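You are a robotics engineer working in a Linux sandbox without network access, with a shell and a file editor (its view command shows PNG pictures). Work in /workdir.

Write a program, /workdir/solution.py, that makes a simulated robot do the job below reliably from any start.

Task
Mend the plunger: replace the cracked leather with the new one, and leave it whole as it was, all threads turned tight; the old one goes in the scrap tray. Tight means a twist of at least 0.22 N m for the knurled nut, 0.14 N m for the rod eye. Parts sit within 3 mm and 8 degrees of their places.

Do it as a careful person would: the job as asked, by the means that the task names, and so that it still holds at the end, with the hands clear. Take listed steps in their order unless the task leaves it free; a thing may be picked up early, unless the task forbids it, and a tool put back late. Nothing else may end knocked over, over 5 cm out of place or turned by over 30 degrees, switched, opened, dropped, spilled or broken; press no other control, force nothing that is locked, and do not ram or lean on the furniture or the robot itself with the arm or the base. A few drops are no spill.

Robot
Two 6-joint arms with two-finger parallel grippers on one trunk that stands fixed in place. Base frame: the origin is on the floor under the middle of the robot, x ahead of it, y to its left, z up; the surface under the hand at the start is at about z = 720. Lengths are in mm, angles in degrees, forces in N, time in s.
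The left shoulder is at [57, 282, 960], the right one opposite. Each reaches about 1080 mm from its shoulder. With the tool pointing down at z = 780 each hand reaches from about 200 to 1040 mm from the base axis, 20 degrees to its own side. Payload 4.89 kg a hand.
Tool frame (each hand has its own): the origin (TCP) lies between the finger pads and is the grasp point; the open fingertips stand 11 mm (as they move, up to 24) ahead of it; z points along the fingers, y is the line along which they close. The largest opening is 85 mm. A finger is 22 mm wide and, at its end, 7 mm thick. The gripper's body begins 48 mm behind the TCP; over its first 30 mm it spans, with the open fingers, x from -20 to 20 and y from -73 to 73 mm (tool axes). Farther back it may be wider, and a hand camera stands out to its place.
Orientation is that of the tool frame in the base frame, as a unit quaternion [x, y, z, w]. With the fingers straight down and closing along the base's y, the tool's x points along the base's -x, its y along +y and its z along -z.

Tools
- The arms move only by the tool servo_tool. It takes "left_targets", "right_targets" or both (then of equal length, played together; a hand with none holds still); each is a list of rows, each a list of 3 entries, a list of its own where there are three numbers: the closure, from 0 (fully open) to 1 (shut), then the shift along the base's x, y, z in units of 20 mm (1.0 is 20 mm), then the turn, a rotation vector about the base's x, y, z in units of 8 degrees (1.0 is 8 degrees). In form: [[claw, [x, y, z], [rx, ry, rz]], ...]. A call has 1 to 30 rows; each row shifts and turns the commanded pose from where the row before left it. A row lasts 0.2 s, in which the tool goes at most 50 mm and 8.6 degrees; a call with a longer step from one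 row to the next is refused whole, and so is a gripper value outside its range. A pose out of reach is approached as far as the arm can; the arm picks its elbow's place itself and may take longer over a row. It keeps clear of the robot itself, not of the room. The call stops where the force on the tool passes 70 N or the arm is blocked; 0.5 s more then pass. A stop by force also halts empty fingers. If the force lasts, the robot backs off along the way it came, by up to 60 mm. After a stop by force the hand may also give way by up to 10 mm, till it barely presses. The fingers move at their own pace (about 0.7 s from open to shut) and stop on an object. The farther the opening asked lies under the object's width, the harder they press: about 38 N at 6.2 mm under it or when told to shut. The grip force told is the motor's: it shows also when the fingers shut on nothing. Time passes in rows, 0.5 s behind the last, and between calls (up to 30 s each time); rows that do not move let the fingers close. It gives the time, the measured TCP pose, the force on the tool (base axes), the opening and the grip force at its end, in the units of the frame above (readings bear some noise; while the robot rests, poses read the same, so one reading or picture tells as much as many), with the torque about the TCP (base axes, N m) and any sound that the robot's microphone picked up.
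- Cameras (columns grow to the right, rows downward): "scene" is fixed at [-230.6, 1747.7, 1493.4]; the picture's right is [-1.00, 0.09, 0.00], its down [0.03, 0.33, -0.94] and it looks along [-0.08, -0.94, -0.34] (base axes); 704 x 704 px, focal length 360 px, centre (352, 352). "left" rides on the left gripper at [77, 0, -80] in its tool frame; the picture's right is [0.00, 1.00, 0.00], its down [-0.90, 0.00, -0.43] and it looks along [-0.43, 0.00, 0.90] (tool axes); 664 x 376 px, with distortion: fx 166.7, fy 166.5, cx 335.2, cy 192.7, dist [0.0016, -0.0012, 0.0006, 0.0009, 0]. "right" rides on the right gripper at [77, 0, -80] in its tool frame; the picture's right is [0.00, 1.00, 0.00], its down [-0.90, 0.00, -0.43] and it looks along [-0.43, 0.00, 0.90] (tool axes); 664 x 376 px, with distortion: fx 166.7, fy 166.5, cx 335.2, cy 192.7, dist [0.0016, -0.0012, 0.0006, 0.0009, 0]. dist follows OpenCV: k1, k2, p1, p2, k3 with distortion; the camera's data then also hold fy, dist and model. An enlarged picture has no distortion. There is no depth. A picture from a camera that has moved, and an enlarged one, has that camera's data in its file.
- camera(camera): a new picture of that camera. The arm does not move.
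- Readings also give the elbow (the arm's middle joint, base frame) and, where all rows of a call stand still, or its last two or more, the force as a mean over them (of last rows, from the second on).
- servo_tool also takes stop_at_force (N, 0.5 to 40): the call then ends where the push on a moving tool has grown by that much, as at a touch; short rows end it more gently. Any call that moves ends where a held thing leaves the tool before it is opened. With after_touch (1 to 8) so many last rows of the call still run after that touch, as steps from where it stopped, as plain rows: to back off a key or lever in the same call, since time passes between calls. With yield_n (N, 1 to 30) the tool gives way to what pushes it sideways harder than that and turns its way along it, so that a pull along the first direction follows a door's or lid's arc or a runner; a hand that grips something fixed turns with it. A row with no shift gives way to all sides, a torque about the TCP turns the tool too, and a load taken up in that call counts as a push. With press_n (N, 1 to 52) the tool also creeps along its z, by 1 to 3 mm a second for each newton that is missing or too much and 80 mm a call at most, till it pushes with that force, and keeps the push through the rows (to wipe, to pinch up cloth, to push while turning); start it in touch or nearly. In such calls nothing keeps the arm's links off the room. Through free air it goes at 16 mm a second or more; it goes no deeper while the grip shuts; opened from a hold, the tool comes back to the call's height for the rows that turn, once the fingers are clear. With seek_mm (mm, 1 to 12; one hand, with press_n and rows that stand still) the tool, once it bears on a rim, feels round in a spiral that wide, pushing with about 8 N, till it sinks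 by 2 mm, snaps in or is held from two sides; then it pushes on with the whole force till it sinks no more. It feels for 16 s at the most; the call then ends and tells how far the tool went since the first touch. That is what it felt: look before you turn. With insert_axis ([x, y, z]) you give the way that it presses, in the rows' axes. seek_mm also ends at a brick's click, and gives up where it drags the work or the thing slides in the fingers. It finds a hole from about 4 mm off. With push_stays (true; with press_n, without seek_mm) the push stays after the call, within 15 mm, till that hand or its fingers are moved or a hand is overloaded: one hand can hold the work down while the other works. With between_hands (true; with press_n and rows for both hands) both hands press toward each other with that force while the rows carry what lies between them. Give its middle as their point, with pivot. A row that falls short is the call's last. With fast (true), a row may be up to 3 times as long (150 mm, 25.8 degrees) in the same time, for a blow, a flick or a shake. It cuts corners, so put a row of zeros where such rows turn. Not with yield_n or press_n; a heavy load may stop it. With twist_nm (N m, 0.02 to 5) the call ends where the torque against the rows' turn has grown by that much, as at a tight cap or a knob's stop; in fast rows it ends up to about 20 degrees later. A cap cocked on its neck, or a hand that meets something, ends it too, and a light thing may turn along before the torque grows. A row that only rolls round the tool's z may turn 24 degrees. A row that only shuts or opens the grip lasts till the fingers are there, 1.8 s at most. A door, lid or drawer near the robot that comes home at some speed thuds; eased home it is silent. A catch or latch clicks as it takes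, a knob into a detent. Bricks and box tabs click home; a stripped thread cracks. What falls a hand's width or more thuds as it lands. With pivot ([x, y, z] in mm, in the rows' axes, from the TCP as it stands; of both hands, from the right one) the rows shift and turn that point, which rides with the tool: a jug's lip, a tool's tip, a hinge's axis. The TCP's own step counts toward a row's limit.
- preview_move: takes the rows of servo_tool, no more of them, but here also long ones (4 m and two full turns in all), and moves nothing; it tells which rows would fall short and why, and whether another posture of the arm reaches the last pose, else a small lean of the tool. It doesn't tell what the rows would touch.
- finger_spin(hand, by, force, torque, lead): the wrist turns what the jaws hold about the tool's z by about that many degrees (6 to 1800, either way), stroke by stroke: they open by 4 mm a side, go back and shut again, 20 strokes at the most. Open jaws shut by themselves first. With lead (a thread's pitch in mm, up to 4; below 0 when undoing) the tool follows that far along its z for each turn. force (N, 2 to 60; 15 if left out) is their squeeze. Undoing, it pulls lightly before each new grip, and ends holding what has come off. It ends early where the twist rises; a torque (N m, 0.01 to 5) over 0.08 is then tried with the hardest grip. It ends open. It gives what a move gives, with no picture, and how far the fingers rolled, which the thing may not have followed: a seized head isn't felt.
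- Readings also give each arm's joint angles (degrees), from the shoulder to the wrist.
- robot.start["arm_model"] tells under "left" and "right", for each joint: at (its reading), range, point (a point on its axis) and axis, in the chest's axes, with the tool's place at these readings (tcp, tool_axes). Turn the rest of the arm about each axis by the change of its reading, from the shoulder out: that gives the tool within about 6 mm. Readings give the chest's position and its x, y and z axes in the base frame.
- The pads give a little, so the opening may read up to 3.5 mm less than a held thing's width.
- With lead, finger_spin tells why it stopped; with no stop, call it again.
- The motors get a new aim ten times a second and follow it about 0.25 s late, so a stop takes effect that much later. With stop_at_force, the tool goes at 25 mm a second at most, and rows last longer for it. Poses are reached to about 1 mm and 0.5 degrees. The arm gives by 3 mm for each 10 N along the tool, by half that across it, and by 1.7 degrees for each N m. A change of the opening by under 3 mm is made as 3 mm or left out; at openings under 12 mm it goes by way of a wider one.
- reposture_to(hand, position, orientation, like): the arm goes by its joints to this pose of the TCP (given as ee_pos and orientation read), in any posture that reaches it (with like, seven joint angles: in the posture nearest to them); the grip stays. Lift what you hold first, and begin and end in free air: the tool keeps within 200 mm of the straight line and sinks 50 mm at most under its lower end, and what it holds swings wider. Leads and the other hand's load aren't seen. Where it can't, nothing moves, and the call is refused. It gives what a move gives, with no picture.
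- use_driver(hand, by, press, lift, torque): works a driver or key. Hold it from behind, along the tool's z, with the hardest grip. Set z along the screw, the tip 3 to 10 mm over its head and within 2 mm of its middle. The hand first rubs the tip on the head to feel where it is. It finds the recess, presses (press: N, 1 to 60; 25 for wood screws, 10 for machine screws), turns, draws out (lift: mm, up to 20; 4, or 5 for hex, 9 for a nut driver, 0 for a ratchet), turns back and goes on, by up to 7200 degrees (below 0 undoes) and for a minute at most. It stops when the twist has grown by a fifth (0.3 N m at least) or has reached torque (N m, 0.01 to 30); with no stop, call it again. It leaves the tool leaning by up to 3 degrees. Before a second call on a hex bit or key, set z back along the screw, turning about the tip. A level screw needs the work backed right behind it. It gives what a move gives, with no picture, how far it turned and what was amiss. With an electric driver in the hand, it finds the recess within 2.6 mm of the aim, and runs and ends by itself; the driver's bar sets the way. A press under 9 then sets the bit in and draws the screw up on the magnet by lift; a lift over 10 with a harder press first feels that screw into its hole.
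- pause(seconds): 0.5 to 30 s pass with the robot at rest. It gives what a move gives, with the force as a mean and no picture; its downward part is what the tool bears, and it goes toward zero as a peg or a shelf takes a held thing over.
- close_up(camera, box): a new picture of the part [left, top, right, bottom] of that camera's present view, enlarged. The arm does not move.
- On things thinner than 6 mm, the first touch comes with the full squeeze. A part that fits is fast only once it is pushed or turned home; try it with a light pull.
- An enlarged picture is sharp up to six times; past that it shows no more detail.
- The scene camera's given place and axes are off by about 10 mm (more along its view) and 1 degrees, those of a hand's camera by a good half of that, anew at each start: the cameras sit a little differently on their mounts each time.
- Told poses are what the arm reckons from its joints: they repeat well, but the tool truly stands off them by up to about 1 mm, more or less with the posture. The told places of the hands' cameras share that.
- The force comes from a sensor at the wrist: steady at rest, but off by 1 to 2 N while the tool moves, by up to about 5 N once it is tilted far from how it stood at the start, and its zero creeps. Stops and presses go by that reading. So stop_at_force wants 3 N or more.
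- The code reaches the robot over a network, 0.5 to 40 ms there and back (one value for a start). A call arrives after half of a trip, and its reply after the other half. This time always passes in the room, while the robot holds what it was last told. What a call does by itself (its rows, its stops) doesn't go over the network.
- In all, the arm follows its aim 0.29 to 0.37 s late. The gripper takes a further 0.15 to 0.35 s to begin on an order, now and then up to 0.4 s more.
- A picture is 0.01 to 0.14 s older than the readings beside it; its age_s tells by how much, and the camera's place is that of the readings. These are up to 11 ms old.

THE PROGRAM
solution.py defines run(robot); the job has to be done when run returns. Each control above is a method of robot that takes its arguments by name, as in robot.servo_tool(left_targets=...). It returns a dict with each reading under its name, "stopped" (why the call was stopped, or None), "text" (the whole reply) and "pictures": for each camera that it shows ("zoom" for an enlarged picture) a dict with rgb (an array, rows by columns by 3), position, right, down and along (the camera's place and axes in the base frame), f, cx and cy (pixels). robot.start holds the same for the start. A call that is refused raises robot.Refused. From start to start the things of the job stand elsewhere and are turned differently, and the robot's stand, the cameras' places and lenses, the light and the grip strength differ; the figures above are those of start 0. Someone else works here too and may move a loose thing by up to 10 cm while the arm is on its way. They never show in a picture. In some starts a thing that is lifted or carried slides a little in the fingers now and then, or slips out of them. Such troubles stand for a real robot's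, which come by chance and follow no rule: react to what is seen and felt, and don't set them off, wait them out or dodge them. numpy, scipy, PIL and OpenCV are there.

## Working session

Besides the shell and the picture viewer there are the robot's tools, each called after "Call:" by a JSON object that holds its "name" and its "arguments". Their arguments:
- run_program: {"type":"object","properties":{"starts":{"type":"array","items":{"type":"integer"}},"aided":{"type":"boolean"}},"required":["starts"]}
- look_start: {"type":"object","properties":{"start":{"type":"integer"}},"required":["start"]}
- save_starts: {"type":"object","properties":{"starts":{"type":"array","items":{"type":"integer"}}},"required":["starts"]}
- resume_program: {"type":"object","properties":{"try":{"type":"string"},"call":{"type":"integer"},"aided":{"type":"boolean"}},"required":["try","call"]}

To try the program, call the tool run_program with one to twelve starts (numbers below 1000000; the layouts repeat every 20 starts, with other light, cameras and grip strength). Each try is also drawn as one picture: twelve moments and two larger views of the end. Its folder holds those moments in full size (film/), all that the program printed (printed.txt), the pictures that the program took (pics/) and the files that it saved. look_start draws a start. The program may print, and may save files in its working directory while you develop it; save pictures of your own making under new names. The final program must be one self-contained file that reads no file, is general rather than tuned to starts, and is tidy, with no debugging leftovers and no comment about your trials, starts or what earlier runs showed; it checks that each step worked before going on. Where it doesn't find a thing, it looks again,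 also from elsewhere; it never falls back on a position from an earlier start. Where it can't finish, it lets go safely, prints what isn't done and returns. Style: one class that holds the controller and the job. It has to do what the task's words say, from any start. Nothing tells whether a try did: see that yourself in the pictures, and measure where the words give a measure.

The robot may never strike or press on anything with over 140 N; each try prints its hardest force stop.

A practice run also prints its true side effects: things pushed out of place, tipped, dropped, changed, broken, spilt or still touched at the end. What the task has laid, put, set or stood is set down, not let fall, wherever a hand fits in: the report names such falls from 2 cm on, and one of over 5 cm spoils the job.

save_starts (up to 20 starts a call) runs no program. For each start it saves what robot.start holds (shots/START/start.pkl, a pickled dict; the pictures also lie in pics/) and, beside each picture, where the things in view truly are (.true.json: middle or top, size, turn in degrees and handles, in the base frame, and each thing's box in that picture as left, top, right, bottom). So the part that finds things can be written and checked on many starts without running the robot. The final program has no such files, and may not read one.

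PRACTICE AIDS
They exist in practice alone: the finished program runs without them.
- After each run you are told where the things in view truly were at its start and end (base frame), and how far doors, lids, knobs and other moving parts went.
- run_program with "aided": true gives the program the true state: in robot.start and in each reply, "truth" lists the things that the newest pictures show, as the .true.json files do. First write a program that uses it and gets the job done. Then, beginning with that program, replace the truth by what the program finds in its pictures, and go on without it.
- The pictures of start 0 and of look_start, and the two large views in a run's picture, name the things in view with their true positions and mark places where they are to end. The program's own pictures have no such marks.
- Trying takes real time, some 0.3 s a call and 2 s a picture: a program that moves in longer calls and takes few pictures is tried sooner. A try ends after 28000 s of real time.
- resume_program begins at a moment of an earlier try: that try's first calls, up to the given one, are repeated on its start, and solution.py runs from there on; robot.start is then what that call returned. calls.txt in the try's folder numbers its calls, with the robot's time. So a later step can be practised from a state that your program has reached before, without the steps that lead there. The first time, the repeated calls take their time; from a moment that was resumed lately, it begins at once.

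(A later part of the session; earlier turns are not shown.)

```bash
cd /workdir; cat dev/hooks.py dev/drops.py dev/askew.py dev/build.py; ls runs/029_start7203 | head -40; cat runs/029_start7203/log.txt | cut -c1-220 | tail -120
```

```text
import sys as _sys, time as _time, traceback as _tb
from PIL import Image as _Image
_fit = fit
_LOG = open("log.txt", "w", buffering=1)
_JOB = None
def _f(v, n=1): return np.round(np.array(v, float), n).tolist()
def log(*a): print("%6.1f" % (_JOB.state.get("t", 0) if _JOB else 0), *a, file=_LOG)
def _overlay(view, group, others, name):
    im = np.clip(np.exp(view.log) - 12, 0, 255).astype(np.uint8)
    try:
        for x, y in project(view, visible_edges(view, group, others)[0]).round().astype(int): im[y, x] = (0, 255, 255)
    except Exception: pass
    im[view.hidden > 0] //= 2
    _Image.fromarray(im).save(name, quality=85)
def fit(views, group, freedom, reach, others=(), mount_play=np.zeros(6)):
    was = group[0].place.copy()
    r = _fit(views, group, freedom, reach, others, mount_play)
    who = _sys._getframe(1).f_code.co_name
    if who != "match":
        log("  fit", who, group[0].name, round(r, 2), "moved", _f(group[0].place - was), _JOB.err(group[0]), _f(views[0].mount, 4) if who == "calibrate" else "")
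        for k, v in enumerate(views): _JOB.n += 1; _overlay(v, group, others, "ov_%03d_%s_%s.jpg" % (_JOB.n, who, group[0].name.split()[-1]))
    return r
class Dev(PlungerJob):
    n = 0; truth = {}; last = None
    def __init__(self, robot):
        global _JOB
        self.state = robot.start; _JOB = self
        super().__init__(robot)
        for name in ("camera", "close_up"):
            def wrap(call):
                def f(**kw):
                    r = call(**kw); self.keep(r); return r
                return f
            try: setattr(robot, name, wrap(getattr(robot, name)))
            except Exception as e: log("no wrap", e)
    def keep(self, r):
        for t in r.get("truth") or []:
            old, where = self.truth.get(t["name"]), lambda t: np.array(t.get("centre") or t.get("top") or [0, 0, 0])
            if old and t["name"] in (*KINDS, "scrap tin") and t["name"] != self.last and np.linalg.norm(where(t) - where(old)) > 4:
                log("TRUTH MOVED", t["name"], _f(where(old)), "->", _f(where(t)), "tilt", t.get("tilt"))
            if old and t["name"] in (NUT, STAND) and t["name"] != self.last and t["name"] != (self.hold and self.hold.name) and abs(off_multiple(t.get("yaw", 0) - old.get("yaw", 0), 360)) > 1.5:
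                log("TRUTH TURNED", t["name"], old.get("yaw"), "->", t.get("yaw"))
            self.truth[t["name"]] = t
        self.last = self.hold and self.hold.name
    def err(self, thing):
        t = self.truth.get(thing.name)
        if not t or "centre" not in t: return "at %s" % _f(thing.place)
        return "err %s slant %.1f/%s" % (_f(middle(thing) - t["centre"]), slant(thing.axes), t.get("tilt"))
    def send(self, steps, **options):
        who = [_sys._getframe(k).f_code.co_name for k in (2, 1)]; held = self.hold and self.hold.name
        try: return super().send(steps, **options)
        finally:
            self.keep(self.state); s = self.state
            log("    %s>%s" % tuple(who), self.arm.side[0], len(steps), _f(np.sum(steps, 0)), "->", _f(self.pose()), "F", _f(self.load()[:3]), "M", _f(self.load()[3:], 2),
                "op", s[self.arm.side + "_opening"], s[self.arm.side + "_finger_force"], *(["H", self.err(self.things[held]), "yaw", self.truth.get(held, {}).get("yaw")] if held else []), (s["stopped"] or "")[:90], *[v for k, v in s.items() if "sound" in k and v])
    def match(self, views, guess, reach):
        r = super().match(views, guess, reach)
        others = [t for n, t in self.things.items() if n != guess.name]
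        self.tried.append((r, guess, views[-1], others, colour_match(views[-1], guess, others, self.arm.wood)))
        return r
    def best_guess(self, guesses, reach, earlier=()):
        self.tried = []; t0 = _time.process_time()
        r = super().best_guess(guesses, reach, earlier)
        if self.tried:
            s, g, v, o, c = max(self.tried, key=lambda x: x[0]); self.n += 1
            log("  guess", g.name, "#%d" % self.n, "n", len(self.tried), "score", _f(sorted([x[0] for x in self.tried])[::-1][:3], 2), "colour %.2f" % c, self.err(g), "OK" if r else "REJECTED", "cpu %.1f" % (_time.process_time() - t0))
            _overlay(v, [g], o, "ov_%03d_guess_%s.jpg" % (self.n, g.name.split()[-1]))
        else: log("  guess", guesses[0].name, "not in view")
        return r
    def plan(self, name, goal):
        t0 = _time.process_time(); p = super().plan(name, goal)
        log("PLAN", name, goal, p and (p.arm.side, _f([p.cost, p.bearing, p.tilt, p.end], 2)), "cpu %.1f" % (_time.process_time() - t0))
        return p
    def let_go(self):
        log("TROUBLE", _sys.exc_info()[1], [(n, t.get("centre"), t.get("tilt")) for n, t in self.truth.items() if n in str(_sys.exc_info()[1])]); return super().let_go()
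    def release(self):
        thing = self.things[self.hold.name]; super().release(); log("RELEASED", thing.name, self.err(thing))
def run(robot):
    job = Dev(robot)
    try: job.mend()
    except Exception: _tb.print_exc(file=_sys.stdout)
    log("END")
class Drops(Askew):
    """Practice only: the fingers are opened in mid-carry now and then, to exercise the recovery."""
    left = 3; rng = None
    def glide(self, goal, exact=False, retreat=True):
        if self.rng is None:
            self.rng = np.random.default_rng(int(self.robot.start["pictures"]["left"]["rgb"].astype(int).sum())); self.done = self.rng.random() < 0.6
        start = self.pose()
        if self.hold and self.left and apart(start, goal) > 60 and self.rng.random() < 0.24:
            self.left -= 1
            super().glide(start + (goal - start) * self.rng.uniform(0.1, 1))
            log("DROP", self.hold.name, _f(middle(self.things[self.hold.name])))
            self.arm.claw = float(np.clip(1 - (self.hold.width + 12) / 85, 0, 1)); self.send([np.zeros(6)])
        return super().glide(goal, exact, retreat)
def run(robot):
    job = Drops(robot)
    try: job.mend()
    except Exception: _tb.print_exc(file=_sys.stdout)
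    log("END")
class Askew(Dev):
    done = False
    def put(self, goal, tilt):
        if goal == ROD and self.hold.name == EYE and not self.done:
            self.done = True; self.ring_heading -= 14
            try: return super().put(goal, tilt)
            finally: self.ring_heading += 14
        return super().put(goal, tilt)
    def is_at(self, thing, goal):
        r = super().is_at(thing, goal)
        if thing.name == EYE: log("IS_AT", goal, r, "heading", round(heading(thing.axes[:, 0]), 1), self.ring_heading, self.truth.get(EYE, {}).get("yaw"))
        return r
    def destination(self, name, goal):
        r = super().destination(name, goal); log("DEST", name, goal, _f(r)); return r
def run(robot):
    job = Askew(robot)
    try: job.mend()
    except Exception: _tb.print_exc(file=_sys.stdout)
    log("END")
import sys
src = ''.join(open(f'/workdir/dev/{f}.py').read() for f in ('p1_geometry', 'p2_vision', 'p3_job'))
open('/workdir/dev/core.py', 'w').write(src)
for extra in sys.argv[1:]:
    src += '\n\n' + open(f'/workdir/dev/{extra}.py').read()
open('/workdir/solution.py', 'w').write(src)
compile(src, 'solution.py', 'exec')
print(len(src.splitlines()), 'lines')
calls.txt
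film
film.png
log.txt
ov_001_guess_stand.jpg
ov_002_guess_stand.jpg
ov_003_guess_stand.jpg
ov_004_guess_stand.jpg
ov_005_calibrate_stand.jpg
ov_006_calibrate_stand.jpg
ov_007_calibrate_stand.jpg
ov_008_calibrate_stand.jpg
ov_009_calibrate_stand.jpg
ov_010_calibrate_stand.jpg
ov_011_calibrate_stand.jpg
ov_012_calibrate_stand.jpg
ov_013_calibrate_stand.jpg
ov_014_calibrate_stand.jpg
ov_015_calibrate_stand.jpg
ov_016_calibrate_stand.jpg
ov_017_calibrate_stand.jpg
ov_018_calibrate_stand.jpg
ov_019_calibrate_stand.jpg
ov_020_calibrate_stand.jpg
ov_021_calibrate_stand.jpg
ov_022_calibrate_stand.jpg
ov_023_calibrate_stand.jpg
ov_024_calibrate_stand.jpg
ov_025_guess_tray.jpg
ov_026_guess_leather.jpg
ov_027_guess_leather.jpg
ov_028_guess_stand.jpg
ov_029_guess_eye.jpg
ov_030_guess_stand.jpg
ov_031_guess_eye.jpg
ov_032_guess_stand.jpg
ov_033_guess_weight.jpg
ov_034_guess_stand.jpg
ov_035_guess_weight.jpg
ov_036_guess_weight.jpg
 751.7     tighten>roll r 3 [0.0, 0.0, 0.0, 0.0, 0.0, -1.5] -> [749.8, 70.1, 910.4, -99.7, 0.3] F [-0.2, 0.2, 0.8] M [-0.05, -0.01, 0.24] op 12.0 38.1 H err [-0.1, 0.1, -0.6] slant 0.2/0 yaw 80.0 
 752.9     tighten>roll r 3 [0.0, 0.0, 0.0, 0.0, 0.0, -1.5] -> [749.8, 70.1, 910.4, -101.1, 0.3] F [-0.5, 0.1, 0.4] M [-0.03, -0.08, 0.26] op 12.0 38.7 H err [-0.1, 0.1, -0.6] slant 0.2/0 yaw 79.0 
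 754.2     tighten>roll r 3 [0.0, 0.0, 0.0, 0.0, 0.0, -1.5] -> [749.8, 70.1, 910.4, -102.7, 0.3] F [-0.8, 0.4, 0.6] M [-0.08, -0.12, 0.25] op 12.0 38.7 H err [-0.1, 0.1, -0.6] slant 0.2/0 yaw 77.0 
 755.4     tighten>roll r 3 [0.0, 0.0, 0.0, 0.0, 0.0, -1.5] -> [749.8, 70.1, 910.4, -104.0, 0.3] F [-1.1, 0.3, 0.0] M [-0.05, -0.15, 0.25] op 12.0 38.3 H err [-0.1, 0.1, -0.6] slant 0.2/0 yaw 76.0 
 756.6     tighten>roll r 3 [0.0, 0.0, 0.0, 0.0, 0.0, -1.5] -> [749.9, 70.1, 910.4, -105.7, 0.3] F [-0.9, 0.6, -0.2] M [-0.11, -0.12, 0.35] op 12.0 38.7 H err [-0.0, 0.1, 0.4] slant 0.2/0 yaw 75.0 
 757.8     release>open_to r 1 [0.0, 0.0, 0.0, 0.0, 0.0, 0.0] -> [749.9, 70.1, 910.4, -106.0, 0.3] F [-0.8, 0.6, 0.0] M [-0.08, -0.12, -0.01] op 25.5 0.0 
 760.5     release>rise r 10 [0.0, 0.0, 47.6, 0.0, 0.0, 0.0] -> [749.8, 70.0, 959.1, -106.0, 0.3] F [-0.9, 0.2, 0.0] M [-0.03, -0.12, -0.01] op 25.5 0.0 
 760.5 RELEASED rod eye err [-0.0, 0.1, 0.4] slant 0.2/0
 764.0     glide>glide r 14 [-85.0, -0.1, -22.4, -16.1, -12.0, 106.0] -> [663.8, 70.0, 936.6, 0.1, -23.2] F [-0.5, -0.3, -0.1] M [0.02, -0.11, 0.07] op 85.1 0.0 
 764.0   guess plunger stand #84 n 1 score [0.74] colour 0.96 err [0.1, 0.9, 0.0] slant 0.0/0 OK cpu 0.1
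 764.0   guess rod eye #85 n 12 score [0.81, 0.81, 0.81] colour 0.76 err [0.1, -0.8, 0.5] slant 0.0/0 OK cpu 0.3
 764.0 IS_AT rod False heading -15.7 0.7064562978918101 75.0
 764.0 DEST rod eye rod [750.2, 69.5, 871.0]
 764.0 PLAN rod eye rod ('right', [0.08, -105.71, 0.0, 0.0]) cpu 0.1
 767.9     glide>glide r 14 [86.4, -0.5, 21.4, 16.0, 12.1, -105.8] -> [751.6, 70.2, 957.1, -106.1, 0.2] F [-1.3, 1.2, 0.2] M [-0.18, -0.16, 0.0] op 26.0 0.0 
 767.9   guess plunger stand #86 n 1 score [0.68] colour 0.82 err [0.1, -1.0, 0.0] slant 0.0/0 OK cpu 0.1
 768.8     glide>glide r 1 [-1.4, -0.7, -7.1, -0.3, -0.0, 0.4] -> [750.1, 69.5, 950.2, -105.5, -0.3] F [-0.7, 0.6, 0.5] M [-0.09, -0.09, 0.0] op 26.0 0.1 
 771.9     take>sink r 12 [0.0, 0.0, -41.2, 0.0, 0.0, 0.0] -> [749.9, 69.1, 909.5, -105.5, -0.3] F [-0.6, 0.3, 0.6] M [-0.05, -0.09, 0.01] op 26.0 0.1 
 773.1     grip>open_to r 1 [0.0, 0.0, 0.0, 0.0, 0.0, 0.0] -> [749.6, 69.2, 909.5, -105.5, -0.3] F [-1.3, 0.1, -0.1] M [0.04, 0.05, 0.03] op 12.0 39.1 
 776.3     unscrew>roll r 13 [0.0, 0.0, 1.2, 0.0, 0.0, 299.8] -> [749.2, 69.5, 910.7, 194.5, -0.4] F [-3.6, -0.3, 1.0] M [0.04, -0.04, -0.04] op 12.0 38.8 H err [-0.4, -0.4, -0.3] slant 0.0/0 yaw 14.0 
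 777.7     regrip>open_to r 1 [0.0, 0.0, 0.0, 0.0, 0.0, 0.0] -> [749.2, 69.5, 910.6, 194.1, -0.4] F [0.0, -0.2, -0.3] M [0.03, 0.01, -0.02] op 41.6 0.0 
 781.4     regrip>roll r 15 [0.0, 0.0, 0.0, 0.0, 0.0, -336.0] -> [749.8, 69.4, 909.9, -141.8, -0.3] F [0.3, 0.0, -1.1] M [0.0, 0.05, -0.01] op 41.6 0.0 
 782.2     glide>glide r 1 [0.4, 0.1, 0.3, 0.2, -0.2, 0.0] -> [749.8, 69.5, 910.2, -141.6, -0.3] F [-0.1, 0.3, -1.2] M [-0.04, -0.01, -0.01] op 41.6 0.1 
 783.6     grip>open_to r 1 [0.0, 0.0, 0.0, 0.0, 0.0, 0.0] -> [749.6, 69.8, 910.4, -141.5, -0.1] F [-2.0, 1.0, 1.3] M [-0.04, 0.06, 0.02] op 12.0 38.7 
 787.2     unscrew>roll r 15 [0.0, 0.0, 1.4, 0.0, 0.0, 335.8] -> [749.8, 69.8, 911.7, 194.1, -0.1] F [-2.6, 0.5, 1.9] M [-0.12, 0.2, -0.03] op 12.0 38.3 H err [0.1, -0.1, 0.0] slant 0.0/0 yaw 14.0 
 788.6     regrip>open_to r 1 [0.0, 0.0, 0.0, 0.0, 0.0, 0.0] -> [750.3, 69.7, 911.8, 194.1, -0.1] F [0.3, 0.3, 0.5] M [-0.04, 0.06, 0.01] op 41.6 0.0 
 792.3     regrip>roll r 15 [0.0, 0.0, 0.0, 0.0, 0.0, -335.8] -> [750.2, 69.5, 912.2, -141.8, 0.0] F [0.0, 0.2, 0.2] M [-0.03, 0.0, 0.0] op 41.6 0.1 
 793.1     glide>glide r 1 [0.0, -0.0, -0.5, -0.1, -0.0, 0.2] -> [750.3, 69.7, 911.2, -141.6, 0.0] F [0.2, -0.7, 0.8] M [0.1, 0.04, 0.0] op 41.6 0.1 
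 794.5     grip>open_to r 1 [0.0, 0.0, 0.0, 0.0, 0.0, 0.0] -> [750.2, 70.0, 911.3, -141.5, 0.0] F [-1.1, 2.1, 0.1] M [-0.09, -0.08, 0.03] op 12.0 39.2 
 798.1     unscrew>roll r 15 [0.0, 0.0, 1.4, 0.0, 0.0, 335.8] -> [750.1, 70.0, 912.7, 194.3, 0.0] F [0.2, 0.8, -0.2] M [-0.06, -0.01, -0.03] op 12.0 38.8 H err [-0.2, -0.0, -0.4] slant 0.0/0 yaw 14.0 
 799.6     regrip>open_to r 1 [0.0, 0.0, 0.0, 0.0, 0.0, 0.0] -> [750.1, 70.0, 912.7, 194.3, 0.0] F [-0.2, 0.8, -0.5] M [-0.1, -0.03, 0.0] op 41.6 0.0 
 803.2     regrip>roll r 15 [0.0, 0.0, 0.0, 0.0, 0.0, -336.0] -> [750.1, 69.7, 912.9, -141.8, -0.1] F [-0.3, 0.6, -0.0] M [-0.08, -0.05, 0.01] op 41.6 0.0 
 804.0     glide>glide r 1 [0.1, -0.2, 0.3, 0.0, -0.1, 0.1] -> [750.1, 69.8, 913.0, -141.6, -0.1] F [-0.2, 0.6, -0.1] M [-0.09, -0.04, 0.0] op 41.6 0.0 
 805.4     grip>open_to r 1 [0.0, 0.0, 0.0, 0.0, 0.0, 0.0] -> [749.9, 70.0, 913.1, -141.5, 0.3] F [-1.3, 1.4, 0.9] M [-0.06, 0.05, 0.04] op 12.0 38.4 
 809.1     unscrew>roll r 15 [0.0, 0.0, 1.4, 0.0, 0.0, 335.8] -> [750.0, 69.8, 914.4, 194.0, 0.3] F [-0.1, 3.6, -1.2] M [-0.03, 0.06, -0.04] op 12.0 38.5 H err [-0.1, -0.3, 0.0] slant 0.0/0 yaw 14.0 
 810.3     regrip>open_to r 1 [0.0, 0.0, 0.0, 0.0, 0.0, 0.0] -> [750.3, 68.8, 914.5, 194.0, 0.3] F [0.3, 0.6, -0.6] M [-0.08, 0.06, 0.0] op 41.6 0.1 
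 813.9     regrip>roll r 15 [0.0, 0.0, 0.0, 0.0, 0.0, -335.7] -> [750.1, 69.5, 914.9, -141.6, 0.1] F [0.3, 0.5, 0.1] M [-0.07, 0.05, 0.01] op 41.6 0.0 
 814.7     glide>glide r 1 [0.1, -0.0, -0.2, 0.1, 0.3, -0.1] -> [750.1, 69.6, 915.0, -141.4, -0.0] F [0.0, -0.3, 0.2] M [0.04, 0.01, 0.0] op 41.6 0.1 
 816.2     grip>open_to r 1 [0.0, 0.0, 0.0, 0.0, 0.0, 0.0] -> [750.0, 69.8, 915.0, -141.4, -0.0] F [-0.2, 1.5, 0.5] M [-0.01, 0.09, 0.04] op 12.0 39.4 
 819.8     unscrew>roll r 15 [0.0, 0.0, 1.4, 0.0, 0.0, 335.5] -> [749.9, 69.6, 916.3, 194.0, 0.0] F [0.0, 4.2, -0.6] M [-0.12, -0.02, -0.03] op 12.0 38.7 H err [-0.1, -0.3, -0.5] slant 0.1/0 yaw 14.0 
 821.2     regrip>open_to r 1 [0.0, 0.0, 0.0, 0.0, 0.0, 0.0] -> [750.1, 69.0, 916.0, 194.0, 0.0] F [-0.1, 0.3, -0.5] M [-0.03, -0.01, -0.01] op 41.6 0.1 
 824.8     regrip>roll r 15 [0.0, 0.0, 0.0, 0.0, 0.0, -335.8] -> [750.1, 69.2, 915.8, -141.9, -0.0] F [-0.3, 1.3, 0.7] M [-0.17, -0.05, 0.0] op 41.6 0.1 
 825.7     glide>glide r 1 [0.1, 0.3, 0.4, -0.2, -0.2, 0.1] -> [750.2, 69.3, 915.9, -141.8, -0.0] F [0.0, 1.0, 0.9] M [-0.14, 0.0, 0.01] op 41.6 0.0 
 827.1     grip>open_to r 1 [0.0, 0.0, 0.0, 0.0, 0.0, 0.0] -> [750.1, 69.8, 916.3, -141.8, 0.0] F [-1.0, 1.6, -1.0] M [0.18, 0.0, 0.02] op 12.0 38.8 
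 830.7     unscrew>roll r 15 [0.0, 0.0, 1.4, 0.0, 0.0, 336.0] -> [750.0, 70.0, 917.7, 194.1, 0.0] F [0.7, -0.4, -1.3] M [0.1, 0.14, -0.04] op 12.0 38.3 H err [-0.1, -0.0, 0.1] slant 0.1/0 yaw 14.0 
 832.1     unscrew>comes_free r 4 [0.0, 0.0, 4.0, 0.0, 0.0, 0.0] -> [750.0, 70.0, 917.7, 194.1, -0.1] F [0.3, -0.8, -13.0] M [0.13, 0.14, 0.02] op 12.0 39.0 H err [-0.2, -0.0, 0.1] slant 0.2/0 yaw 14.0 
 833.0     unscrew>comes_free r 1 [0.0, 0.0, -4.0, 0.0, 0.0, 0.0] -> [750.0, 70.0, 917.7, 194.1, -0.1] F [-0.5, -1.7, -4.1] M [0.14, 0.2, 0.02] op 12.0 38.8 H err [-0.2, -0.0, 0.1] slant 0.2/0 yaw 14.0 
 834.2     regrip>open_to r 1 [0.0, 0.0, 0.0, 0.0, 0.0, 0.0] -> [750.0, 70.0, 917.8, 194.1, -0.1] F [-0.1, -1.2, -1.2] M [0.18, -0.01, -0.02] op 41.6 0.1 
 837.8     regrip>roll r 15 [0.0, 0.0, 0.0, 0.0, 0.0, -335.8] -> [750.1, 69.8, 918.1, -141.6, 0.0] F [0.3, -1.4, -1.1] M [0.2, 0.05, -0.01] op 41.6 0.0 
 838.6     glide>glide r 1 [0.1, -0.3, -0.4, -0.1, -0.0, -0.1] -> [750.3, 68.8, 917.3, -141.5, -0.2] F [-0.2, -1.3, -0.7] M [0.18, -0.03, 0.0] op 41.6 0.1 
 841.1     grip>open_to r 1 [0.0, 0.0, 0.0, 0.0, 0.0, 0.0] -> [749.8, 69.8, 917.6, -141.5, -0.2] F [-2.9, 1.2, 0.0] M [0.1, 0.09, 0.02] op 12.0 38.9 
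 844.7     unscrew>roll r 15 [0.0, 0.0, 1.4, 0.0, 0.0, 335.7] -> [750.5, 69.8, 918.6, 194.4, -0.3] F [-2.3, 0.4, -0.5] M [-0.08, 0.2, -0.01] op 12.0 38.9 H err [-0.4, -0.2, 0.2] slant 0.3/0 yaw 14.0 
 846.1     unscrew>comes_free r 4 [0.0, 0.0, 4.0, 0.0, 0.0, 0.0] -> [750.4, 69.3, 923.0, 194.1, -0.1] F [0.5, 0.5, -2.2] M [-0.06, 0.07, -0.02] op 12.0 38.6 H err [-0.5, 0.3, -0.4] slant 0.2/0 yaw 14.0 
 847.1     lift>rise r 2 [0.0, 0.0, 7.9, 0.0, 0.0, 0.0] -> [750.1, 69.3, 930.4, 194.1, -0.1] F [-0.2, 0.6, -1.2] M [-0.07, -0.03, -0.01] op 12.0 38.1 H err [0.2, 0.3, 0.0] slant 0.2/0 yaw 14.0 
 847.1 DEST rod eye rod [750.2, 69.5, 871.0]
 850.4     glide>glide r 13 [0.1, 0.3, 15.5, 0.0, 0.0, -103.2] -> [750.8, 69.3, 946.4, 90.6, -0.0] F [0.4, 0.6, -1.3] M [-0.08, 0.06, -0.01] op 12.0 38.9 H err [-0.3, 0.1, 0.0] slant 0.2/0 yaw -89.0 
 850.4   guess plunger stand #87 n 1 score [0.74] colour 0.93 err [0.2, -0.5, 0.0] slant 0.0/0 OK cpu 0.1
 850.4 DEST rod eye rod [750.2, 69.5, 871.0]
 851.3     glide>glide r 1 [-0.6, 0.3, -4.5, 0.2, -0.3, 0.3] -> [749.7, 69.0, 942.2, 91.3, -0.2] F [0.0, 0.8, -2.0] M [-0.1, -0.01, 0.0] op 12.0 38.9 H err [-0.2, -0.1, -0.2] slant 0.3/0 yaw -89.0 
 852.2     glide>glide r 1 [0.5, 0.6, -0.3, 0.0, 0.2, -0.4] -> [750.5, 70.3, 941.5, 90.8, -0.1] F [0.7, 0.3, -1.4] M [-0.03, 0.09, 0.0] op 12.0 39.1 H err [-0.4, 0.1, 0.1] slant 0.4/0 yaw -89.0 
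 854.7     lower>sink r 17 [0.0, 0.0, -35.6, 0.0, 0.0, 0.0] -> [749.7, 70.0, 918.1, 90.8, -0.1] F [-0.2, 0.2, 0.7] M [-0.01, 0.01, 0.01] op 12.0 38.5 H err [-0.3, -0.2, -0.3] slant 0.3/0 yaw -89.0 stopped in row 10 (righ
 855.5     screw_down>start_thread r 1 [0.0, 0.0, -2.5, 0.0, 0.0, 0.0] -> [749.7, 70.0, 918.1, 90.8, -0.1] F [-3.5, -1.3, 4.6] M [-0.04, 0.12, 0.0] op 12.0 38.9 H err [-0.3, -0.2, 0.7] slant 0.3/0 yaw -89.0 
 858.6     start_thread>roll r 12 [0.0, 0.0, -0.4, 0.0, 0.0, -90.0] -> [749.8, 69.9, 917.7, 0.8, -0.2] F [-2.0, -0.9, 4.1] M [-0.05, 0.39, 0.03] op 12.0 39.0 H err [-0.3, -0.1, 0.3] slant 0.2/0 yaw -179.0 
 859.4     screw_down>start_thread r 1 [0.0, 0.0, 2.5, 0.0, 0.0, 0.0] -> [749.8, 69.9, 917.7, 0.8, -0.2] F [-1.4, -0.7, -1.4] M [0.01, 0.33, 0.03] op 12.0 38.6 H err [-0.3, -0.1, 0.3] slant 0.2/0 yaw -179.0 
 860.9     start_thread>comes_free r 4 [0.0, 0.0, 4.0, 0.0, 0.0, 0.0] -> [749.9, 69.9, 917.7, 0.8, -0.2] F [-1.6, -0.1, -9.6] M [-0.01, 0.25, 0.01] op 12.0 38.5 H err [-0.2, -0.1, 0.3] slant 0.2/0 yaw -179.0 
 861.7     start_thread>comes_free r 1 [0.0, 0.0, -4.0, 0.0, 0.0, 0.0] -> [749.8, 69.9, 917.7, 0.8, -0.2] F [-2.7, -1.0, -2.7] M [-0.01, 0.31, 0.0] op 12.0 38.9 H err [-0.3, -0.1, 0.3] slant 0.2/0 yaw -179.0 
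 863.3     regrip>open_to r 1 [0.0, 0.0, 0.0, 0.0, 0.0, 0.0] -> [749.8, 69.8, 917.7, 0.8, -0.2] F [1.0, 0.0, 0.4] M [0.02, 0.15, -0.01] op 41.6 0.0 
 865.5     regrip>roll r 8 [0.0, 0.0, 0.0, 0.0, 0.0, 180.0] -> [750.7, 70.2, 917.8, 180.6, -0.5] F [-0.1, 0.1, -1.0] M [0.0, -0.01, 0.0] op 41.6 0.0 
 866.4     glide>glide r 1 [-0.5, -0.7, 1.3, 0.0, -0.5, 0.2] -> [750.6, 69.1, 918.5, 180.6, 0.1] F [0.4, 0.4, -0.6] M [-0.04, 0.05, -0.01] op 41.6 0.1 
 867.8     grip>open_to r 1 [0.0, 0.0, 0.0, 0.0, 0.0, 0.0] -> [750.6, 69.8, 919.3, 180.6, 0.1] F [0.4, 2.6, 0.4] M [0.05, 0.0, 0.02] op 12.0 38.8 
 871.2     screw_down>roll r 14 [0.0, 0.0, -1.3, 0.0, 0.0, -322.4] -> [750.3, 70.2, 917.7, -141.6, 0.1] F [0.9, 3.0, 0.9] M [-0.09, 0.09, 0.04] op 12.0 38.2 H err [-0.0, -0.0, -0.5] slant 0.2/0 yaw -142.0 
 872.6     regrip>open_to r 1 [0.0, 0.0, 0.0, 0.0, 0.0, 0.0] -> [750.4, 69.4, 917.8, -141.6, -0.0] F [-0.5, 0.7, 0.2] M [-0.11, -0.07, 0.01] op 41.6 0.1 
 876.4     regrip>roll r 15 [0.0, 0.0, 0.0, 0.0, 0.0, 335.8] -> [750.4, 69.5, 917.8, 194.2, 0.2] F [-0.9, 0.1, 0.2] M [-0.02, -0.12, 0.0] op 41.6 0.1 
 877.2     glide>glide r 1 [-0.2, -0.0, -0.0, 0.1, 0.2, -0.0] -> [750.5, 69.3, 918.1, 194.2, 0.2] F [-0.3, 0.0, 0.0] M [-0.01, -0.03, 0.0] op 41.6 0.1 
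 879.0     grip>open_to r 1 [0.0, 0.0, 0.0, 0.0, 0.0, 0.0] -> [750.3, 69.9, 918.2, 194.4, 0.2] F [-0.5, 2.4, 0.1] M [0.09, 0.01, -0.04] op 12.0 39.0 
 882.6     screw_down>roll r 15 [0.0, 0.0, -1.4, 0.0, 0.0, -336.0] -> [750.5, 70.1, 916.9, -141.7, 0.1] F [1.1, 2.6, 0.5] M [-0.01, 0.07, 0.03] op 12.0 39.2 H err [0.3, -0.0, 0.5] slant 0.1/0 yaw -142.0 
 884.1     regrip>open_to r 1 [0.0, 0.0, 0.0, 0.0, 0.0, 0.0] -> [750.4, 69.4, 916.7, -141.8, 0.2] F [1.0, -0.2, 0.1] M [0.02, 0.14, 0.0] op 41.6 0.1 
 887.8     regrip>roll r 15 [0.0, 0.0, 0.0, 0.0, 0.0, 336.0] -> [750.4, 69.8, 916.6, 194.5, -0.1] F [0.3, -0.3, 0.0] M [0.04, 0.03, 0.01] op 41.6 0.1 
 888.6     glide>glide r 1 [-0.2, -0.3, -0.3, 0.0, -0.1, -0.3] -> [750.4, 69.7, 916.7, 193.9, -0.1] F [0.3, -0.2, -0.2] M [0.03, 0.03, 0.0] op 41.6 0.1 
 890.6     grip>open_to r 1 [0.0, 0.0, 0.0, 0.0, 0.0, 0.0] -> [750.1, 69.9, 916.7, 193.9, -0.1] F [-0.1, 1.5, 0.4] M [-0.01, 0.01, -0.02] op 12.0 38.3 
 894.7     screw_down>roll r 15 [0.0, 0.0, -1.4, 0.0, 0.0, -335.7] -> [749.9, 69.8, 915.3, -141.4, 0.0] F [-0.9, 3.9, 0.8] M [-0.1, -0.17, 0.03] op 12.0 38.8 H err [-0.1, -0.1, -0.1] slant 0.1/0 yaw -142.0 
 895.9     regrip>open_to r 1 [0.0, 0.0, 0.0, 0.0, 0.0, 0.0] -> [750.0, 69.2, 914.9, -141.9, 0.0] F [0.0, -0.1, 0.5] M [0.02, 0.0, -0.01] op 41.6 0.0 
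 899.5     regrip>roll r 15 [0.0, 0.0, 0.0, 0.0, 0.0, 336.2] -> [750.1, 69.1, 915.1, 194.6, -0.2] F [-0.6, 0.0, 1.0] M [0.01, -0.07, 0.01] op 41.6 0.0 
 900.3     glide>glide r 1 [0.1, 0.4, -0.3, 0.1, -0.2, -0.3] -> [750.3, 68.9, 914.0, 194.0, 0.4] F [-0.1, 0.2, 0.9] M [-0.02, -0.02, 0.01] op 41.6 0.0 
 901.8     grip>open_to r 1 [0.0, 0.0, 0.0, 0.0, 0.0, 0.0] -> [750.3, 69.9, 914.7, 194.0, 0.5] F [0.4, 2.7, 0.6] M [0.03, -0.04, -0.05] op 12.0 38.6 
 905.4     screw_down>roll r 15 [0.0, 0.0, -1.4, 0.0, 0.0, -335.7] -> [750.2, 69.8, 913.5, -141.7, 0.5] F [-0.5, 0.6, -0.3] M [-0.04, 0.02, 0.02] op 12.0 38.3 H err [0.1, -0.3, 0.6] slant 0.0/0 yaw -142.0 
 906.8     regrip>open_to r 1 [0.0, 0.0, 0.0, 0.0, 0.0, 0.0] -> [750.2, 69.8, 913.5, -141.7, 0.5] F [0.1, 0.1, -0.2] M [-0.01, 0.03, -0.01] op 41.6 0.1 
 910.4     regrip>roll r 15 [0.0, 0.0, 0.0, 0.0, 0.0, 335.9] -> [750.3, 69.4, 913.1, 194.4, 0.3] F [0.1, -0.4, -1.3] M [0.06, 0.02, 0.0] op 41.6 0.0 
 911.3     glide>glide r 1 [-0.1, 0.1, 0.2, -0.0, 0.3, -0.2] -> [750.3, 69.4, 913.0, 194.1, 0.3] F [0.1, -0.5, -1.2] M [0.06, 0.02, 0.0] op 41.6 0.0 
 912.7     grip>open_to r 1 [0.0, 0.0, 0.0, 0.0, 0.0, 0.0] -> [750.0, 69.6, 913.3, 194.0, -0.1] F [-0.9, 1.1, 0.5] M [-0.09, -0.17, -0.04] op 12.0 38.8 
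 916.3     screw_down>roll r 15 [0.0, 0.0, -1.4, 0.0, 0.0, -335.8] -> [750.1, 70.0, 911.8, -141.7, -0.1] F [-0.1, 0.8, 1.0] M [-0.1, -0.02, 0.03] op 12.0 38.9 H err [0.2, 0.2, -0.2] slant 0.0/0 yaw -142.0 
 917.7     regrip>open_to r 1 [0.0, 0.0, 0.0, 0.0, 0.0, 0.0] -> [750.1, 70.0, 911.8, -141.7, -0.1] F [-0.3, 0.5, 1.1] M [-0.06, -0.03, 0.01] op 41.6 0.0 
 921.5     regrip>roll r 15 [0.0, 0.0, 0.0, 0.0, 0.0, 336.0] -> [750.3, 70.0, 911.8, 194.1, -0.2] F [-0.5, 0.3, 0.9] M [-0.02, -0.08, 0.01] op 41.6 0.0 
 922.3     glide>glide r 1 [-0.1, -0.5, -0.0, -0.1, -0.2, 0.1] -> [750.5, 69.0, 911.6, 194.3, 0.2] F [-0.1, 0.4, 0.6] M [-0.04, -0.01, -0.01] op 41.6 0.0 
 924.3     grip>open_to r 1 [0.0, 0.0, 0.0, 0.0, 0.0, 0.0] -> [750.4, 69.6, 912.1, 194.3, 0.4] F [-0.1, 2.3, 0.7] M [0.09, -0.03, -0.03] op 12.0 38.5 
 927.1     screw_down>roll r 11 [0.0, 0.0, -1.0, 0.0, 0.0, -239.3] -> [749.5, 70.2, 910.9, -45.0, 0.4] F [0.6, 4.2, 1.0] M [-0.17, -0.07, 0.04] op 12.0 38.0 H err [-0.4, 0.0, -0.4] slant 0.1/0 yaw -45.0 
 930.1     screw_down>roll r 26 [0.0, 0.0, -0.3, 0.0, 0.0, -75.0] -> [749.7, 70.2, 910.8, -72.8, 0.4] F [-0.1, 0.4, 0.4] M [0.0, -0.05, -0.13] op 12.0 38.6 H err [-0.2, 0.0, -0.5] slant 0.2/0 yaw -73.0 stopped in row 11 
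 931.3     tighten>roll r 3 [0.0, 0.0, 0.0, 0.0, 0.0, -3.0] -> [749.7, 70.2, 910.8, -75.0, 0.3] F [0.4, 0.0, -0.1] M [0.0, 0.03, 0.14] op 12.0 38.9 H err [-0.3, -0.0, -0.5] slant 0.1/0 yaw -75.0 
 932.5     tighten>roll r 3 [0.0, 0.0, 0.0, 0.0, 0.0, -1.5] -> [749.7, 70.2, 910.8, -76.4, 0.3] F [-0.2, -0.5, -0.3] M [0.07, -0.03, 0.16] op 12.0 38.6 H err [-0.3, -0.0, -0.5] slant 0.1/0 yaw -76.0 
 933.8     tighten>roll r 3 [0.0, 0.0, 0.0, 0.0, 0.0, -1.5] -> [749.7, 70.2, 910.8, -77.9, 0.4] F [0.8, -0.2, 0.5] M [0.01, 0.1, 0.18] op 12.0 38.3 H err [-0.3, 0.0, -0.5] slant 0.2/0 yaw -78.0 
 935.0     tighten>roll r 3 [0.0, 0.0, 0.0, 0.0, 0.0, -1.5] -> [749.7, 70.3, 910.7, -79.3, 0.3] F [-0.2, 0.3, 1.1] M [-0.05, -0.05, 0.19] op 12.0 38.6 H err [-0.3, 0.1, -0.6] slant 0.1/0 yaw -79.0 
 936.2     tighten>roll r 3 [0.0, 0.0, 0.0, 0.0, 0.0, -1.5] -> [749.7, 70.3, 910.7, -80.8, 0.3] F [-0.3, -0.3, 1.0] M [0.04, -0.06, 0.21] op 12.0 38.8 H err [-0.3, 0.1, -0.6] slant 0.1/0 yaw -81.0 
 937.4     tighten>roll r 3 [0.0, 0.0, 0.0, 0.0, 0.0, -1.5] -> [749.8, 70.3, 910.7, -82.1, 0.4] F [-1.5, -0.2, 0.0] M [0.01, -0.21, 0.23] op 12.0 38.8 H err [-0.2, 0.1, -0.6] slant 0.1/0 yaw -82.0 
 938.6     tighten>roll r 3 [0.0, 0.0, 0.0, 0.0, 0.0, -1.5] -> [749.8, 70.3, 910.7, -83.8, 0.3] F [0.1, 0.6, 0.2] M [-0.1, -0.02, 0.22] op 12.0 39.0 H err [-0.2, 0.1, -0.6] slant 0.1/0 yaw -84.0 
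 939.9     tighten>roll r 3 [0.0, 0.0, 0.0, 0.0, 0.0, -1.5] -> [749.8, 70.3, 910.7, -85.1, 0.3] F [-0.2, 0.1, -0.2] M [-0.03, -0.05, 0.25] op 12.0 38.9 H err [-0.2, 0.1, -0.6] slant 0.1/0 yaw -85.0 
 941.1     tighten>roll r 3 [0.0, 0.0, 0.0, 0.0, 0.0, -1.5] -> [749.8, 70.3, 910.7, -86.7, 0.3] F [-0.3, 0.1, -0.2] M [-0.03, -0.07, 0.27] op 12.0 38.6 H err [-0.2, 0.1, -0.6] slant 0.1/0 yaw -87.0 
 942.3     tighten>roll r 3 [0.0, 0.0, 0.0, 0.0, 0.0, -1.5] -> [749.8, 70.3, 910.7, -88.4, 0.2] F [-0.3, 0.1, 0.5] M [-0.03, -0.06, 0.25] op 12.0 38.2 H err [-0.2, 0.0, -0.6] slant 0.2/0 yaw -88.0 
 943.5     tighten>roll r 3 [0.0, 0.0, 0.0, 0.0, 0.0, -1.5] -> [749.8, 70.3, 910.7, -89.8, 0.2] F [-0.2, 0.4, 0.4] M [-0.08, -0.04, 0.25] op 12.0 38.8 H err [-0.2, 0.0, -0.6] slant 0.2/0 yaw -90.0 
 944.8     tighten>roll r 3 [0.0, 0.0, 0.0, 0.0, 0.0, -1.5] -> [749.8, 70.3, 910.7, -90.9, 0.3] F [0.2, -0.3, 0.3] M [0.0, 0.0, 0.5] op 12.0 38.7 H err [-0.3, 0.1, 0.4] slant 0.1/0 yaw -91.0 
 946.0     release>open_to r 1 [0.0, 0.0, 0.0, 0.0, 0.0, 0.0] -> [749.8, 70.3, 910.7, -91.9, 0.2] F [-0.5, -0.5, 0.4] M [0.06, -0.08, 0.01] op 25.5 0.0 
 948.6     release>rise r 10 [0.0, 0.0, 47.2, 0.0, 0.0, 0.0] -> [750.0, 70.0, 958.0, -91.9, 0.2] F [-0.2, 0.1, -0.2] M [-0.03, -0.04, -0.01] op 25.5 0.1 
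 948.6 RELEASED rod eye err [-0.3, 0.1, 0.4] slant 0.1/0
 951.7     glide>glide r 12 [-85.2, -0.1, -21.3, -15.0, -14.6, 91.9] -> [664.8, 69.9, 936.2, 0.1, -22.8] F [-0.1, 0.0, -1.1] M [-0.02, -0.12, 0.05] op 85.1 0.1 
 951.7   guess plunger stand #88 n 1 score [0.72] colour 0.95 err [0.1, 0.6, 0.0] slant 0.0/0 OK cpu 0.1
 951.7   guess rod eye #89 n 12 score [0.79, 0.79, 0.77] colour 0.65 err [0.1, -0.9, 0.8] slant 0.0/0 OK cpu 0.4
 951.7 IS_AT rod True heading 0.0 0.7064562978918101 -90.0
 951.7   guess scrap tray #90 n 1 score [0.71] colour 0.67 err [-1.6, 0.9, 0.5] slant 0.0/0 OK cpu 0.1
 951.7   guess cracked leather #91 n 1 score [0.72] colour 0.85 err [-1.0, -0.1, 0.0] slant 0.0/0 OK cpu 0.0
 955.3     glide>glide r 12 [-234.8, -399.9, 213.8, 0.1, 22.8, -0.1] -> [428.9, -329.4, 1150.0, 0.1, -0.2] F [-0.1, 0.3, 0.3] M [-0.06, -0.01, 0.0] op 85.1 0.1 
 955.3 END
```

```bash
cd /workdir; cat > dev/lg.sh <<'E'
#!/bin/bash
# lg.sh dir from to : summary lines of a log
awk -v a=${2:-0} -v b=${3:-99999} '$1>=a && $1<=b && $0 !~ /^ *[0-9.]+     /' $1/log.txt | cut -c1-${W:-190}
E
chmod +x dev/lg.sh; for s in 7203 7401 7605; do echo == $s; grep -n "DROP\|TROUBLE\|TRUTH" runs/029_start$s/log.txt | cut -c1-200; grep "guess follower" runs/029_start$s/log.txt | cut -c1-170; done
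```

```text
== 7203
90: 152.0 TRUTH MOVED valve weight [750.0, 69.0, 844.0] -> [750.0, 69.0, 893.0] tilt 0
95: 154.7 DROP valve weight [688.2, -17.6, 914.9]
97: 155.9 TROUBLE the valve weight slipped out of the fingers [('valve weight', [688.0, -19.0, 729.0], 0)]
114: 178.4 TRUTH MOVED valve disc [750.0, 69.0, 829.0] -> [750.0, 69.0, 891.0] tilt 0
119: 181.4 DROP valve disc [642.5, -24.7, 912.2]
121: 182.7 TROUBLE the valve disc slipped out of the fingers [('valve disc', [642.0, -26.0, 726.0], 0)]
193: 319.2 TRUTH MOVED follower ring [750.0, 70.0, 794.0] -> [750.0, 69.0, 900.0] tilt 0
220: 358.2 TRUTH MOVED cracked leather [750.0, 70.0, 785.0] -> [750.0, 69.0, 894.0] tilt 0
248: 395.6 TRUTH MOVED new leather [713.0, 279.0, 740.0] -> [713.0, 279.0, 751.0] tilt 0
278: 441.5 TRUTH MOVED follower ring [771.0, -91.0, 735.0] -> [771.0, -91.0, 747.0] tilt 0
283: 445.9 DROP follower ring [756.4, 25.4, 901.2]
285: 447.1 TROUBLE the follower ring slipped out of the fingers [('follower ring', [761.0, -26.0, 735.0], 180)]
301: 462.4 TRUTH MOVED knurled nut [510.0, 9.0, 727.0] -> [510.0, 9.0, 739.0] tilt 0
380: 596.7 TRUTH MOVED valve disc [641.0, -27.0, 726.0] -> [641.0, -27.0, 737.0] tilt 0
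404: 627.0 TRUTH MOVED valve weight [689.0, -20.0, 729.0] -> [689.0, -20.0, 741.0] tilt 0
432: 657.4 TRUTH MOVED rod eye [611.0, 28.0, 746.0] -> [611.0, 29.0, 758.0] tilt 0
 301.4   guess follower ring #47 n 8 score [0.78, 0.76, 0.4] colour 0.92 err [0.0, -0.5, 0.4] slant 0.1/0 OK cpu 0.2
 333.5   guess follower ring #49 n 1 score [0.74] colour 0.36 err [-0.3, -0.6, 0.0] slant 0.0/0 OK cpu 0.0
 428.5   guess follower ring #62 n 1 score [0.73] colour 0.29 err [-0.5, -0.4, 0.0] slant 0.0/0 OK cpu 0.0
 433.9   guess follower ring #63 n 1 score [0.74] colour 0.42 err [-0.3, -0.7, 0.0] slant 0.0/0 OK cpu 0.1
 450.9   guess follower ring #65 n 8 score [0.61, 0.37, 0.34] colour 0.07 err [-10.8, 95.7, 49.2] slant 0.0/180 OK cpu 0.2
== 7401
86: 154.8 TRUTH MOVED valve weight [700.0, -69.0, 844.0] -> [700.0, -69.0, 893.0] tilt 0
108: 183.0 TRUTH MOVED valve disc [700.0, -69.0, 829.0] -> [700.0, -69.0, 891.0] tilt 0
113: 185.5 DROP valve disc [651.7, -35.6, 911.6]
115: 186.8 TROUBLE the valve disc slipped out of the fingers [('valve disc', [651.0, -36.0, 750.0], 0)]
130: 207.0 TRUTH MOVED valve disc [651.0, -35.0, 750.0] -> [651.0, -35.0, 762.0] tilt 1
209: 352.3 TRUTH MOVED follower ring [700.0, -70.0, 794.0] -> [700.0, -70.0, 899.0] tilt 0
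236: 389.1 TRUTH MOVED cracked leather [700.0, -70.0, 785.0] -> [700.0, -69.0, 895.0] tilt 0
241: 392.6 DROP cracked leather [757.7, 129.3, 915.4]
243: 393.8 TROUBLE the cracked leather slipped out of the fingers [('cracked leather', [763.0, 91.0, 730.0], 0)]
258: 414.7 TRUTH MOVED cracked leather [763.0, 91.0, 730.0] -> [763.0, 91.0, 742.0] tilt 0
286: 449.3 TRUTH MOVED new leather [756.0, -300.0, 740.0] -> [755.0, -300.0, 752.0] tilt 0
313: 490.1 TRUTH MOVED follower ring [660.0, 91.0, 735.0] -> [661.0, 91.0, 747.0] tilt 0
318: 493.7 DROP follower ring [688.1, -20.6, 899.9]
320: 495.0 TROUBLE the follower ring slipped out of the fingers [('follower ring', [693.0, 39.0, 743.0], 90)]
336: 510.2 TRUTH MOVED knurled nut [459.0, -88.0, 727.0] -> [459.0, -88.0, 739.0] tilt 0
414: 650.4 TRUTH MOVED valve disc [560.0, 31.0, 726.0] -> [560.0, 31.0, 738.0] tilt 0
439: 679.7 TRUTH MOVED valve weight [560.0, -168.0, 729.0] -> [560.0, -168.0, 741.0] tilt 0
466: 711.4 TRUTH MOVED rod eye [560.0, -68.0, 746.0] -> [560.0, -68.0, 758.0] tilt 0
 334.0   guess follower ring #47 n 8 score [0.77, 0.76, 0.43] colour 0.66 err [-0.1, 0.2, -0.2] slant 0.1/0 OK cpu 0.2
 366.6   guess follower ring #49 n 1 score [0.8] colour 0.26 err [-0.2, 0.2, 0.0] slant 0.0/0 OK cpu 0.0
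 476.6   guess follower ring #67 n 1 score [0.73] colour 0.91 err [0.3, -0.4, 0.0] slant 0.0/0 OK cpu 0.0
 482.1   guess follower ring #68 n 1 score [0.7] colour 0.36 err [0.2, -0.1, 0.0] slant 0.0/0 OK cpu 0.1
 498.4   guess follower ring #70 n 8 score [0.59, 0.41, 0.38] colour 0.22 err [7.0, -109.1, 41.0] slant 0.0/90 OK cpu 0.2
== 7605
88: 157.9 TRUTH MOVED valve weight [700.0, -120.0, 844.0] -> [700.0, -120.0, 892.0] tilt 0
112: 188.6 TRUTH MOVED valve disc [700.0, -120.0, 829.0] -> [700.0, -120.0, 890.0] tilt 0
192: 338.5 TRUTH MOVED follower ring [700.0, -120.0, 794.0] -> [700.0, -120.0, 899.0] tilt 0
216: 373.5 TRUTH MOVED cracked leather [701.0, -120.0, 785.0] -> [701.0, -120.0, 894.0] tilt 0
244: 406.9 TRUTH MOVED new leather [755.0, -313.0, 740.0] -> [755.0, -313.0, 752.0] tilt 0
271: 447.7 TRUTH MOVED follower ring [660.0, 40.0, 735.0] -> [660.0, 40.0, 746.0] tilt 0
276: 451.6 DROP follower ring [699.5, -114.1, 913.3]
278: 452.9 TROUBLE the follower ring slipped out of the fingers [('follower ring', [576.0, 98.0, 743.0], 90)]
279: 453.8 TRUTH MOVED follower ring [576.0, 98.0, 743.0] -> [405.0, 207.0, 743.0] tilt 90
281: 455.8 TRUTH MOVED follower ring [405.0, 207.0, 743.0] -> [616.0, 1264.0, 37.0] tilt 92
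284: 455.8 TRUTH MOVED follower ring [616.0, 1264.0, 37.0] -> [647.0, 1299.0, 28.0] tilt 101
287: 457.8 TRUTH MOVED follower ring [647.0, 1299.0, 28.0] -> [1164.0, 2198.0, 23.0] tilt 90
290: 457.8 TRUTH MOVED follower ring [1164.0, 2198.0, 23.0] -> [1174.0, 2216.0, 23.0] tilt 90
293: 459.6 TRUTH MOVED follower ring [1174.0, 2216.0, 23.0] -> [1568.0, 2915.0, 23.0] tilt 90
295: 459.6 TRUTH MOVED follower ring [1568.0, 2915.0, 23.0] -> [1570.0, 2919.0, 23.0] tilt 90
297: 460.5 TRUTH MOVED follower ring [1570.0, 2919.0, 23.0] -> [1769.0, 3272.0, 23.0] tilt 90
299: 461.4 TRUTH MOVED follower ring [1769.0, 3272.0, 23.0] -> [1944.0, 3583.0, 23.0] tilt 90
301: 465.1 TRUTH MOVED follower ring [1944.0, 3583.0, 23.0] -> [2065.0, 3902.0, 22.0] tilt 90
304: 468.1 TRUTH MOVED knurled nut [461.0, -160.0, 727.0] -> [461.0, -160.0, 739.0] tilt 0
309: 471.4 DROP knurled nut [546.7, -147.0, 836.9]
311: 472.7 TROUBLE the knurled nut slipped out of the fingers [('knurled nut', [542.0, -149.0, 727.0], 0)]
324: 490.1 TRUTH MOVED knurled nut [543.0, -149.0, 727.0] -> [543.0, -149.0, 739.0] tilt 0
404: 633.2 TRUTH MOVED valve disc [561.0, -20.0, 726.0] -> [561.0, -21.0, 738.0] tilt 0
429: 665.3 TRUTH MOVED valve weight [561.0, -220.0, 729.0] -> [526.0, -170.0, 729.0] tilt 0
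433: 668.5 TROUBLE the fingers missed the valve weight [('valve weight', [526.0, -170.0, 729.0], 0)]
449: 689.7 TRUTH MOVED valve weight [527.0, -170.0, 729.0] -> [527.0, -171.0, 741.0] tilt 0
454: 693.0 DROP valve weight [621.9, -143.7, 872.5]
456: 694.3 TROUBLE the valve weight slipped out of the fingers [('valve weight', [627.0, -145.0, 729.0], 0)]
469: 717.9 TRUTH MOVED valve weight [627.0, -145.0, 729.0] -> [627.0, -145.0, 741.0] tilt 0
494: 743.5 TRUTH MOVED rod eye [560.0, -120.0, 746.0] -> [560.0, -120.0, 757.0] tilt 0
 321.2   guess follower ring #45 n 8 score [0.73, 0.73, 0.39] colour 0.60 err [1.3, -0.6, 0.8] slant 0.0/0 OK cpu 0.2
 352.4   guess follower ring #47 n 1 score [0.69] colour 0.19 err [1.7, -1.1, 0.0] slant 0.0/0 OK cpu 0.0
 433.6   guess follower ring #60 n 1 score [0.69] colour 0.83 err [1.7, -0.7, 0.0] slant 0.0/0 OK cpu 0.0
 439.4   guess follower ring #61 n 1 score [0.67] colour 0.16 err [1.8, -0.8, 0.0] slant 0.0/0 OK cpu 0.1
 455.8   guess follower ring #63 n 8 score [0.59, 0.4, 0.37] colour 0.20 err [54.3, -1419.7, 756.4] slant 0.0/101 OK cpu 0.2
```

```bash
cd /workdir; cat dev/mont.py; python3 dev/mont.py /tmp/m1.png 3 runs/029_start7203/ov_065_guess_ring.jpg runs/029_start7401/ov_070_guess_ring.jpg runs/029_start7605/ov_063_guess_ring.jpg; ls runs/029_start7203/pics | head -20; ls runs/029_start7203/pics | wc -l
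```

```text
import sys
from PIL import Image, ImageDraw
# mont.py out cols [rot] files...
out=sys.argv[1]; cols=int(sys.argv[2]); fs=sys.argv[3:]
rot=0; sc=1.0
while fs and fs[0].startswith('-'):
    if fs[0]=='-r': rot=180
    elif fs[0].startswith('-s'): sc=float(fs[0][2:])
    fs=fs[1:]
ims=[Image.open(f).convert('RGB').rotate(rot) for f in fs]
ims=[i.resize((int(i.width*sc),int(i.height*sc)),Image.LANCZOS) for i in ims]
w=max(i.width for i in ims); h=max(i.height for i in ims)
M=Image.new('RGB',(w*cols,h*((len(ims)+cols-1)//cols)))
d=ImageDraw.Draw(M)
for k,(i,f) in enumerate(zip(ims,fs)):
    M.paste(i,((k%cols)*w,(k//cols)*h)); d.text(((k%cols)*w+3,(k//cols)*h+3),'/'.join(f.split('/')[-2:]),fill=(0,255,255))
M.save(out)
000_left.json
000_left.png
000_right.json
000_right.png
000_scene.json
000_scene.png
002_right.json
002_right.png
003_zoom.json
003_zoom.png
004_zoom.json
004_zoom.png
005_zoom.json
005_zoom.png
006_zoom.json
006_zoom.png
009_right.json
009_right.png
010_zoom.json
010_zoom.png
206
```

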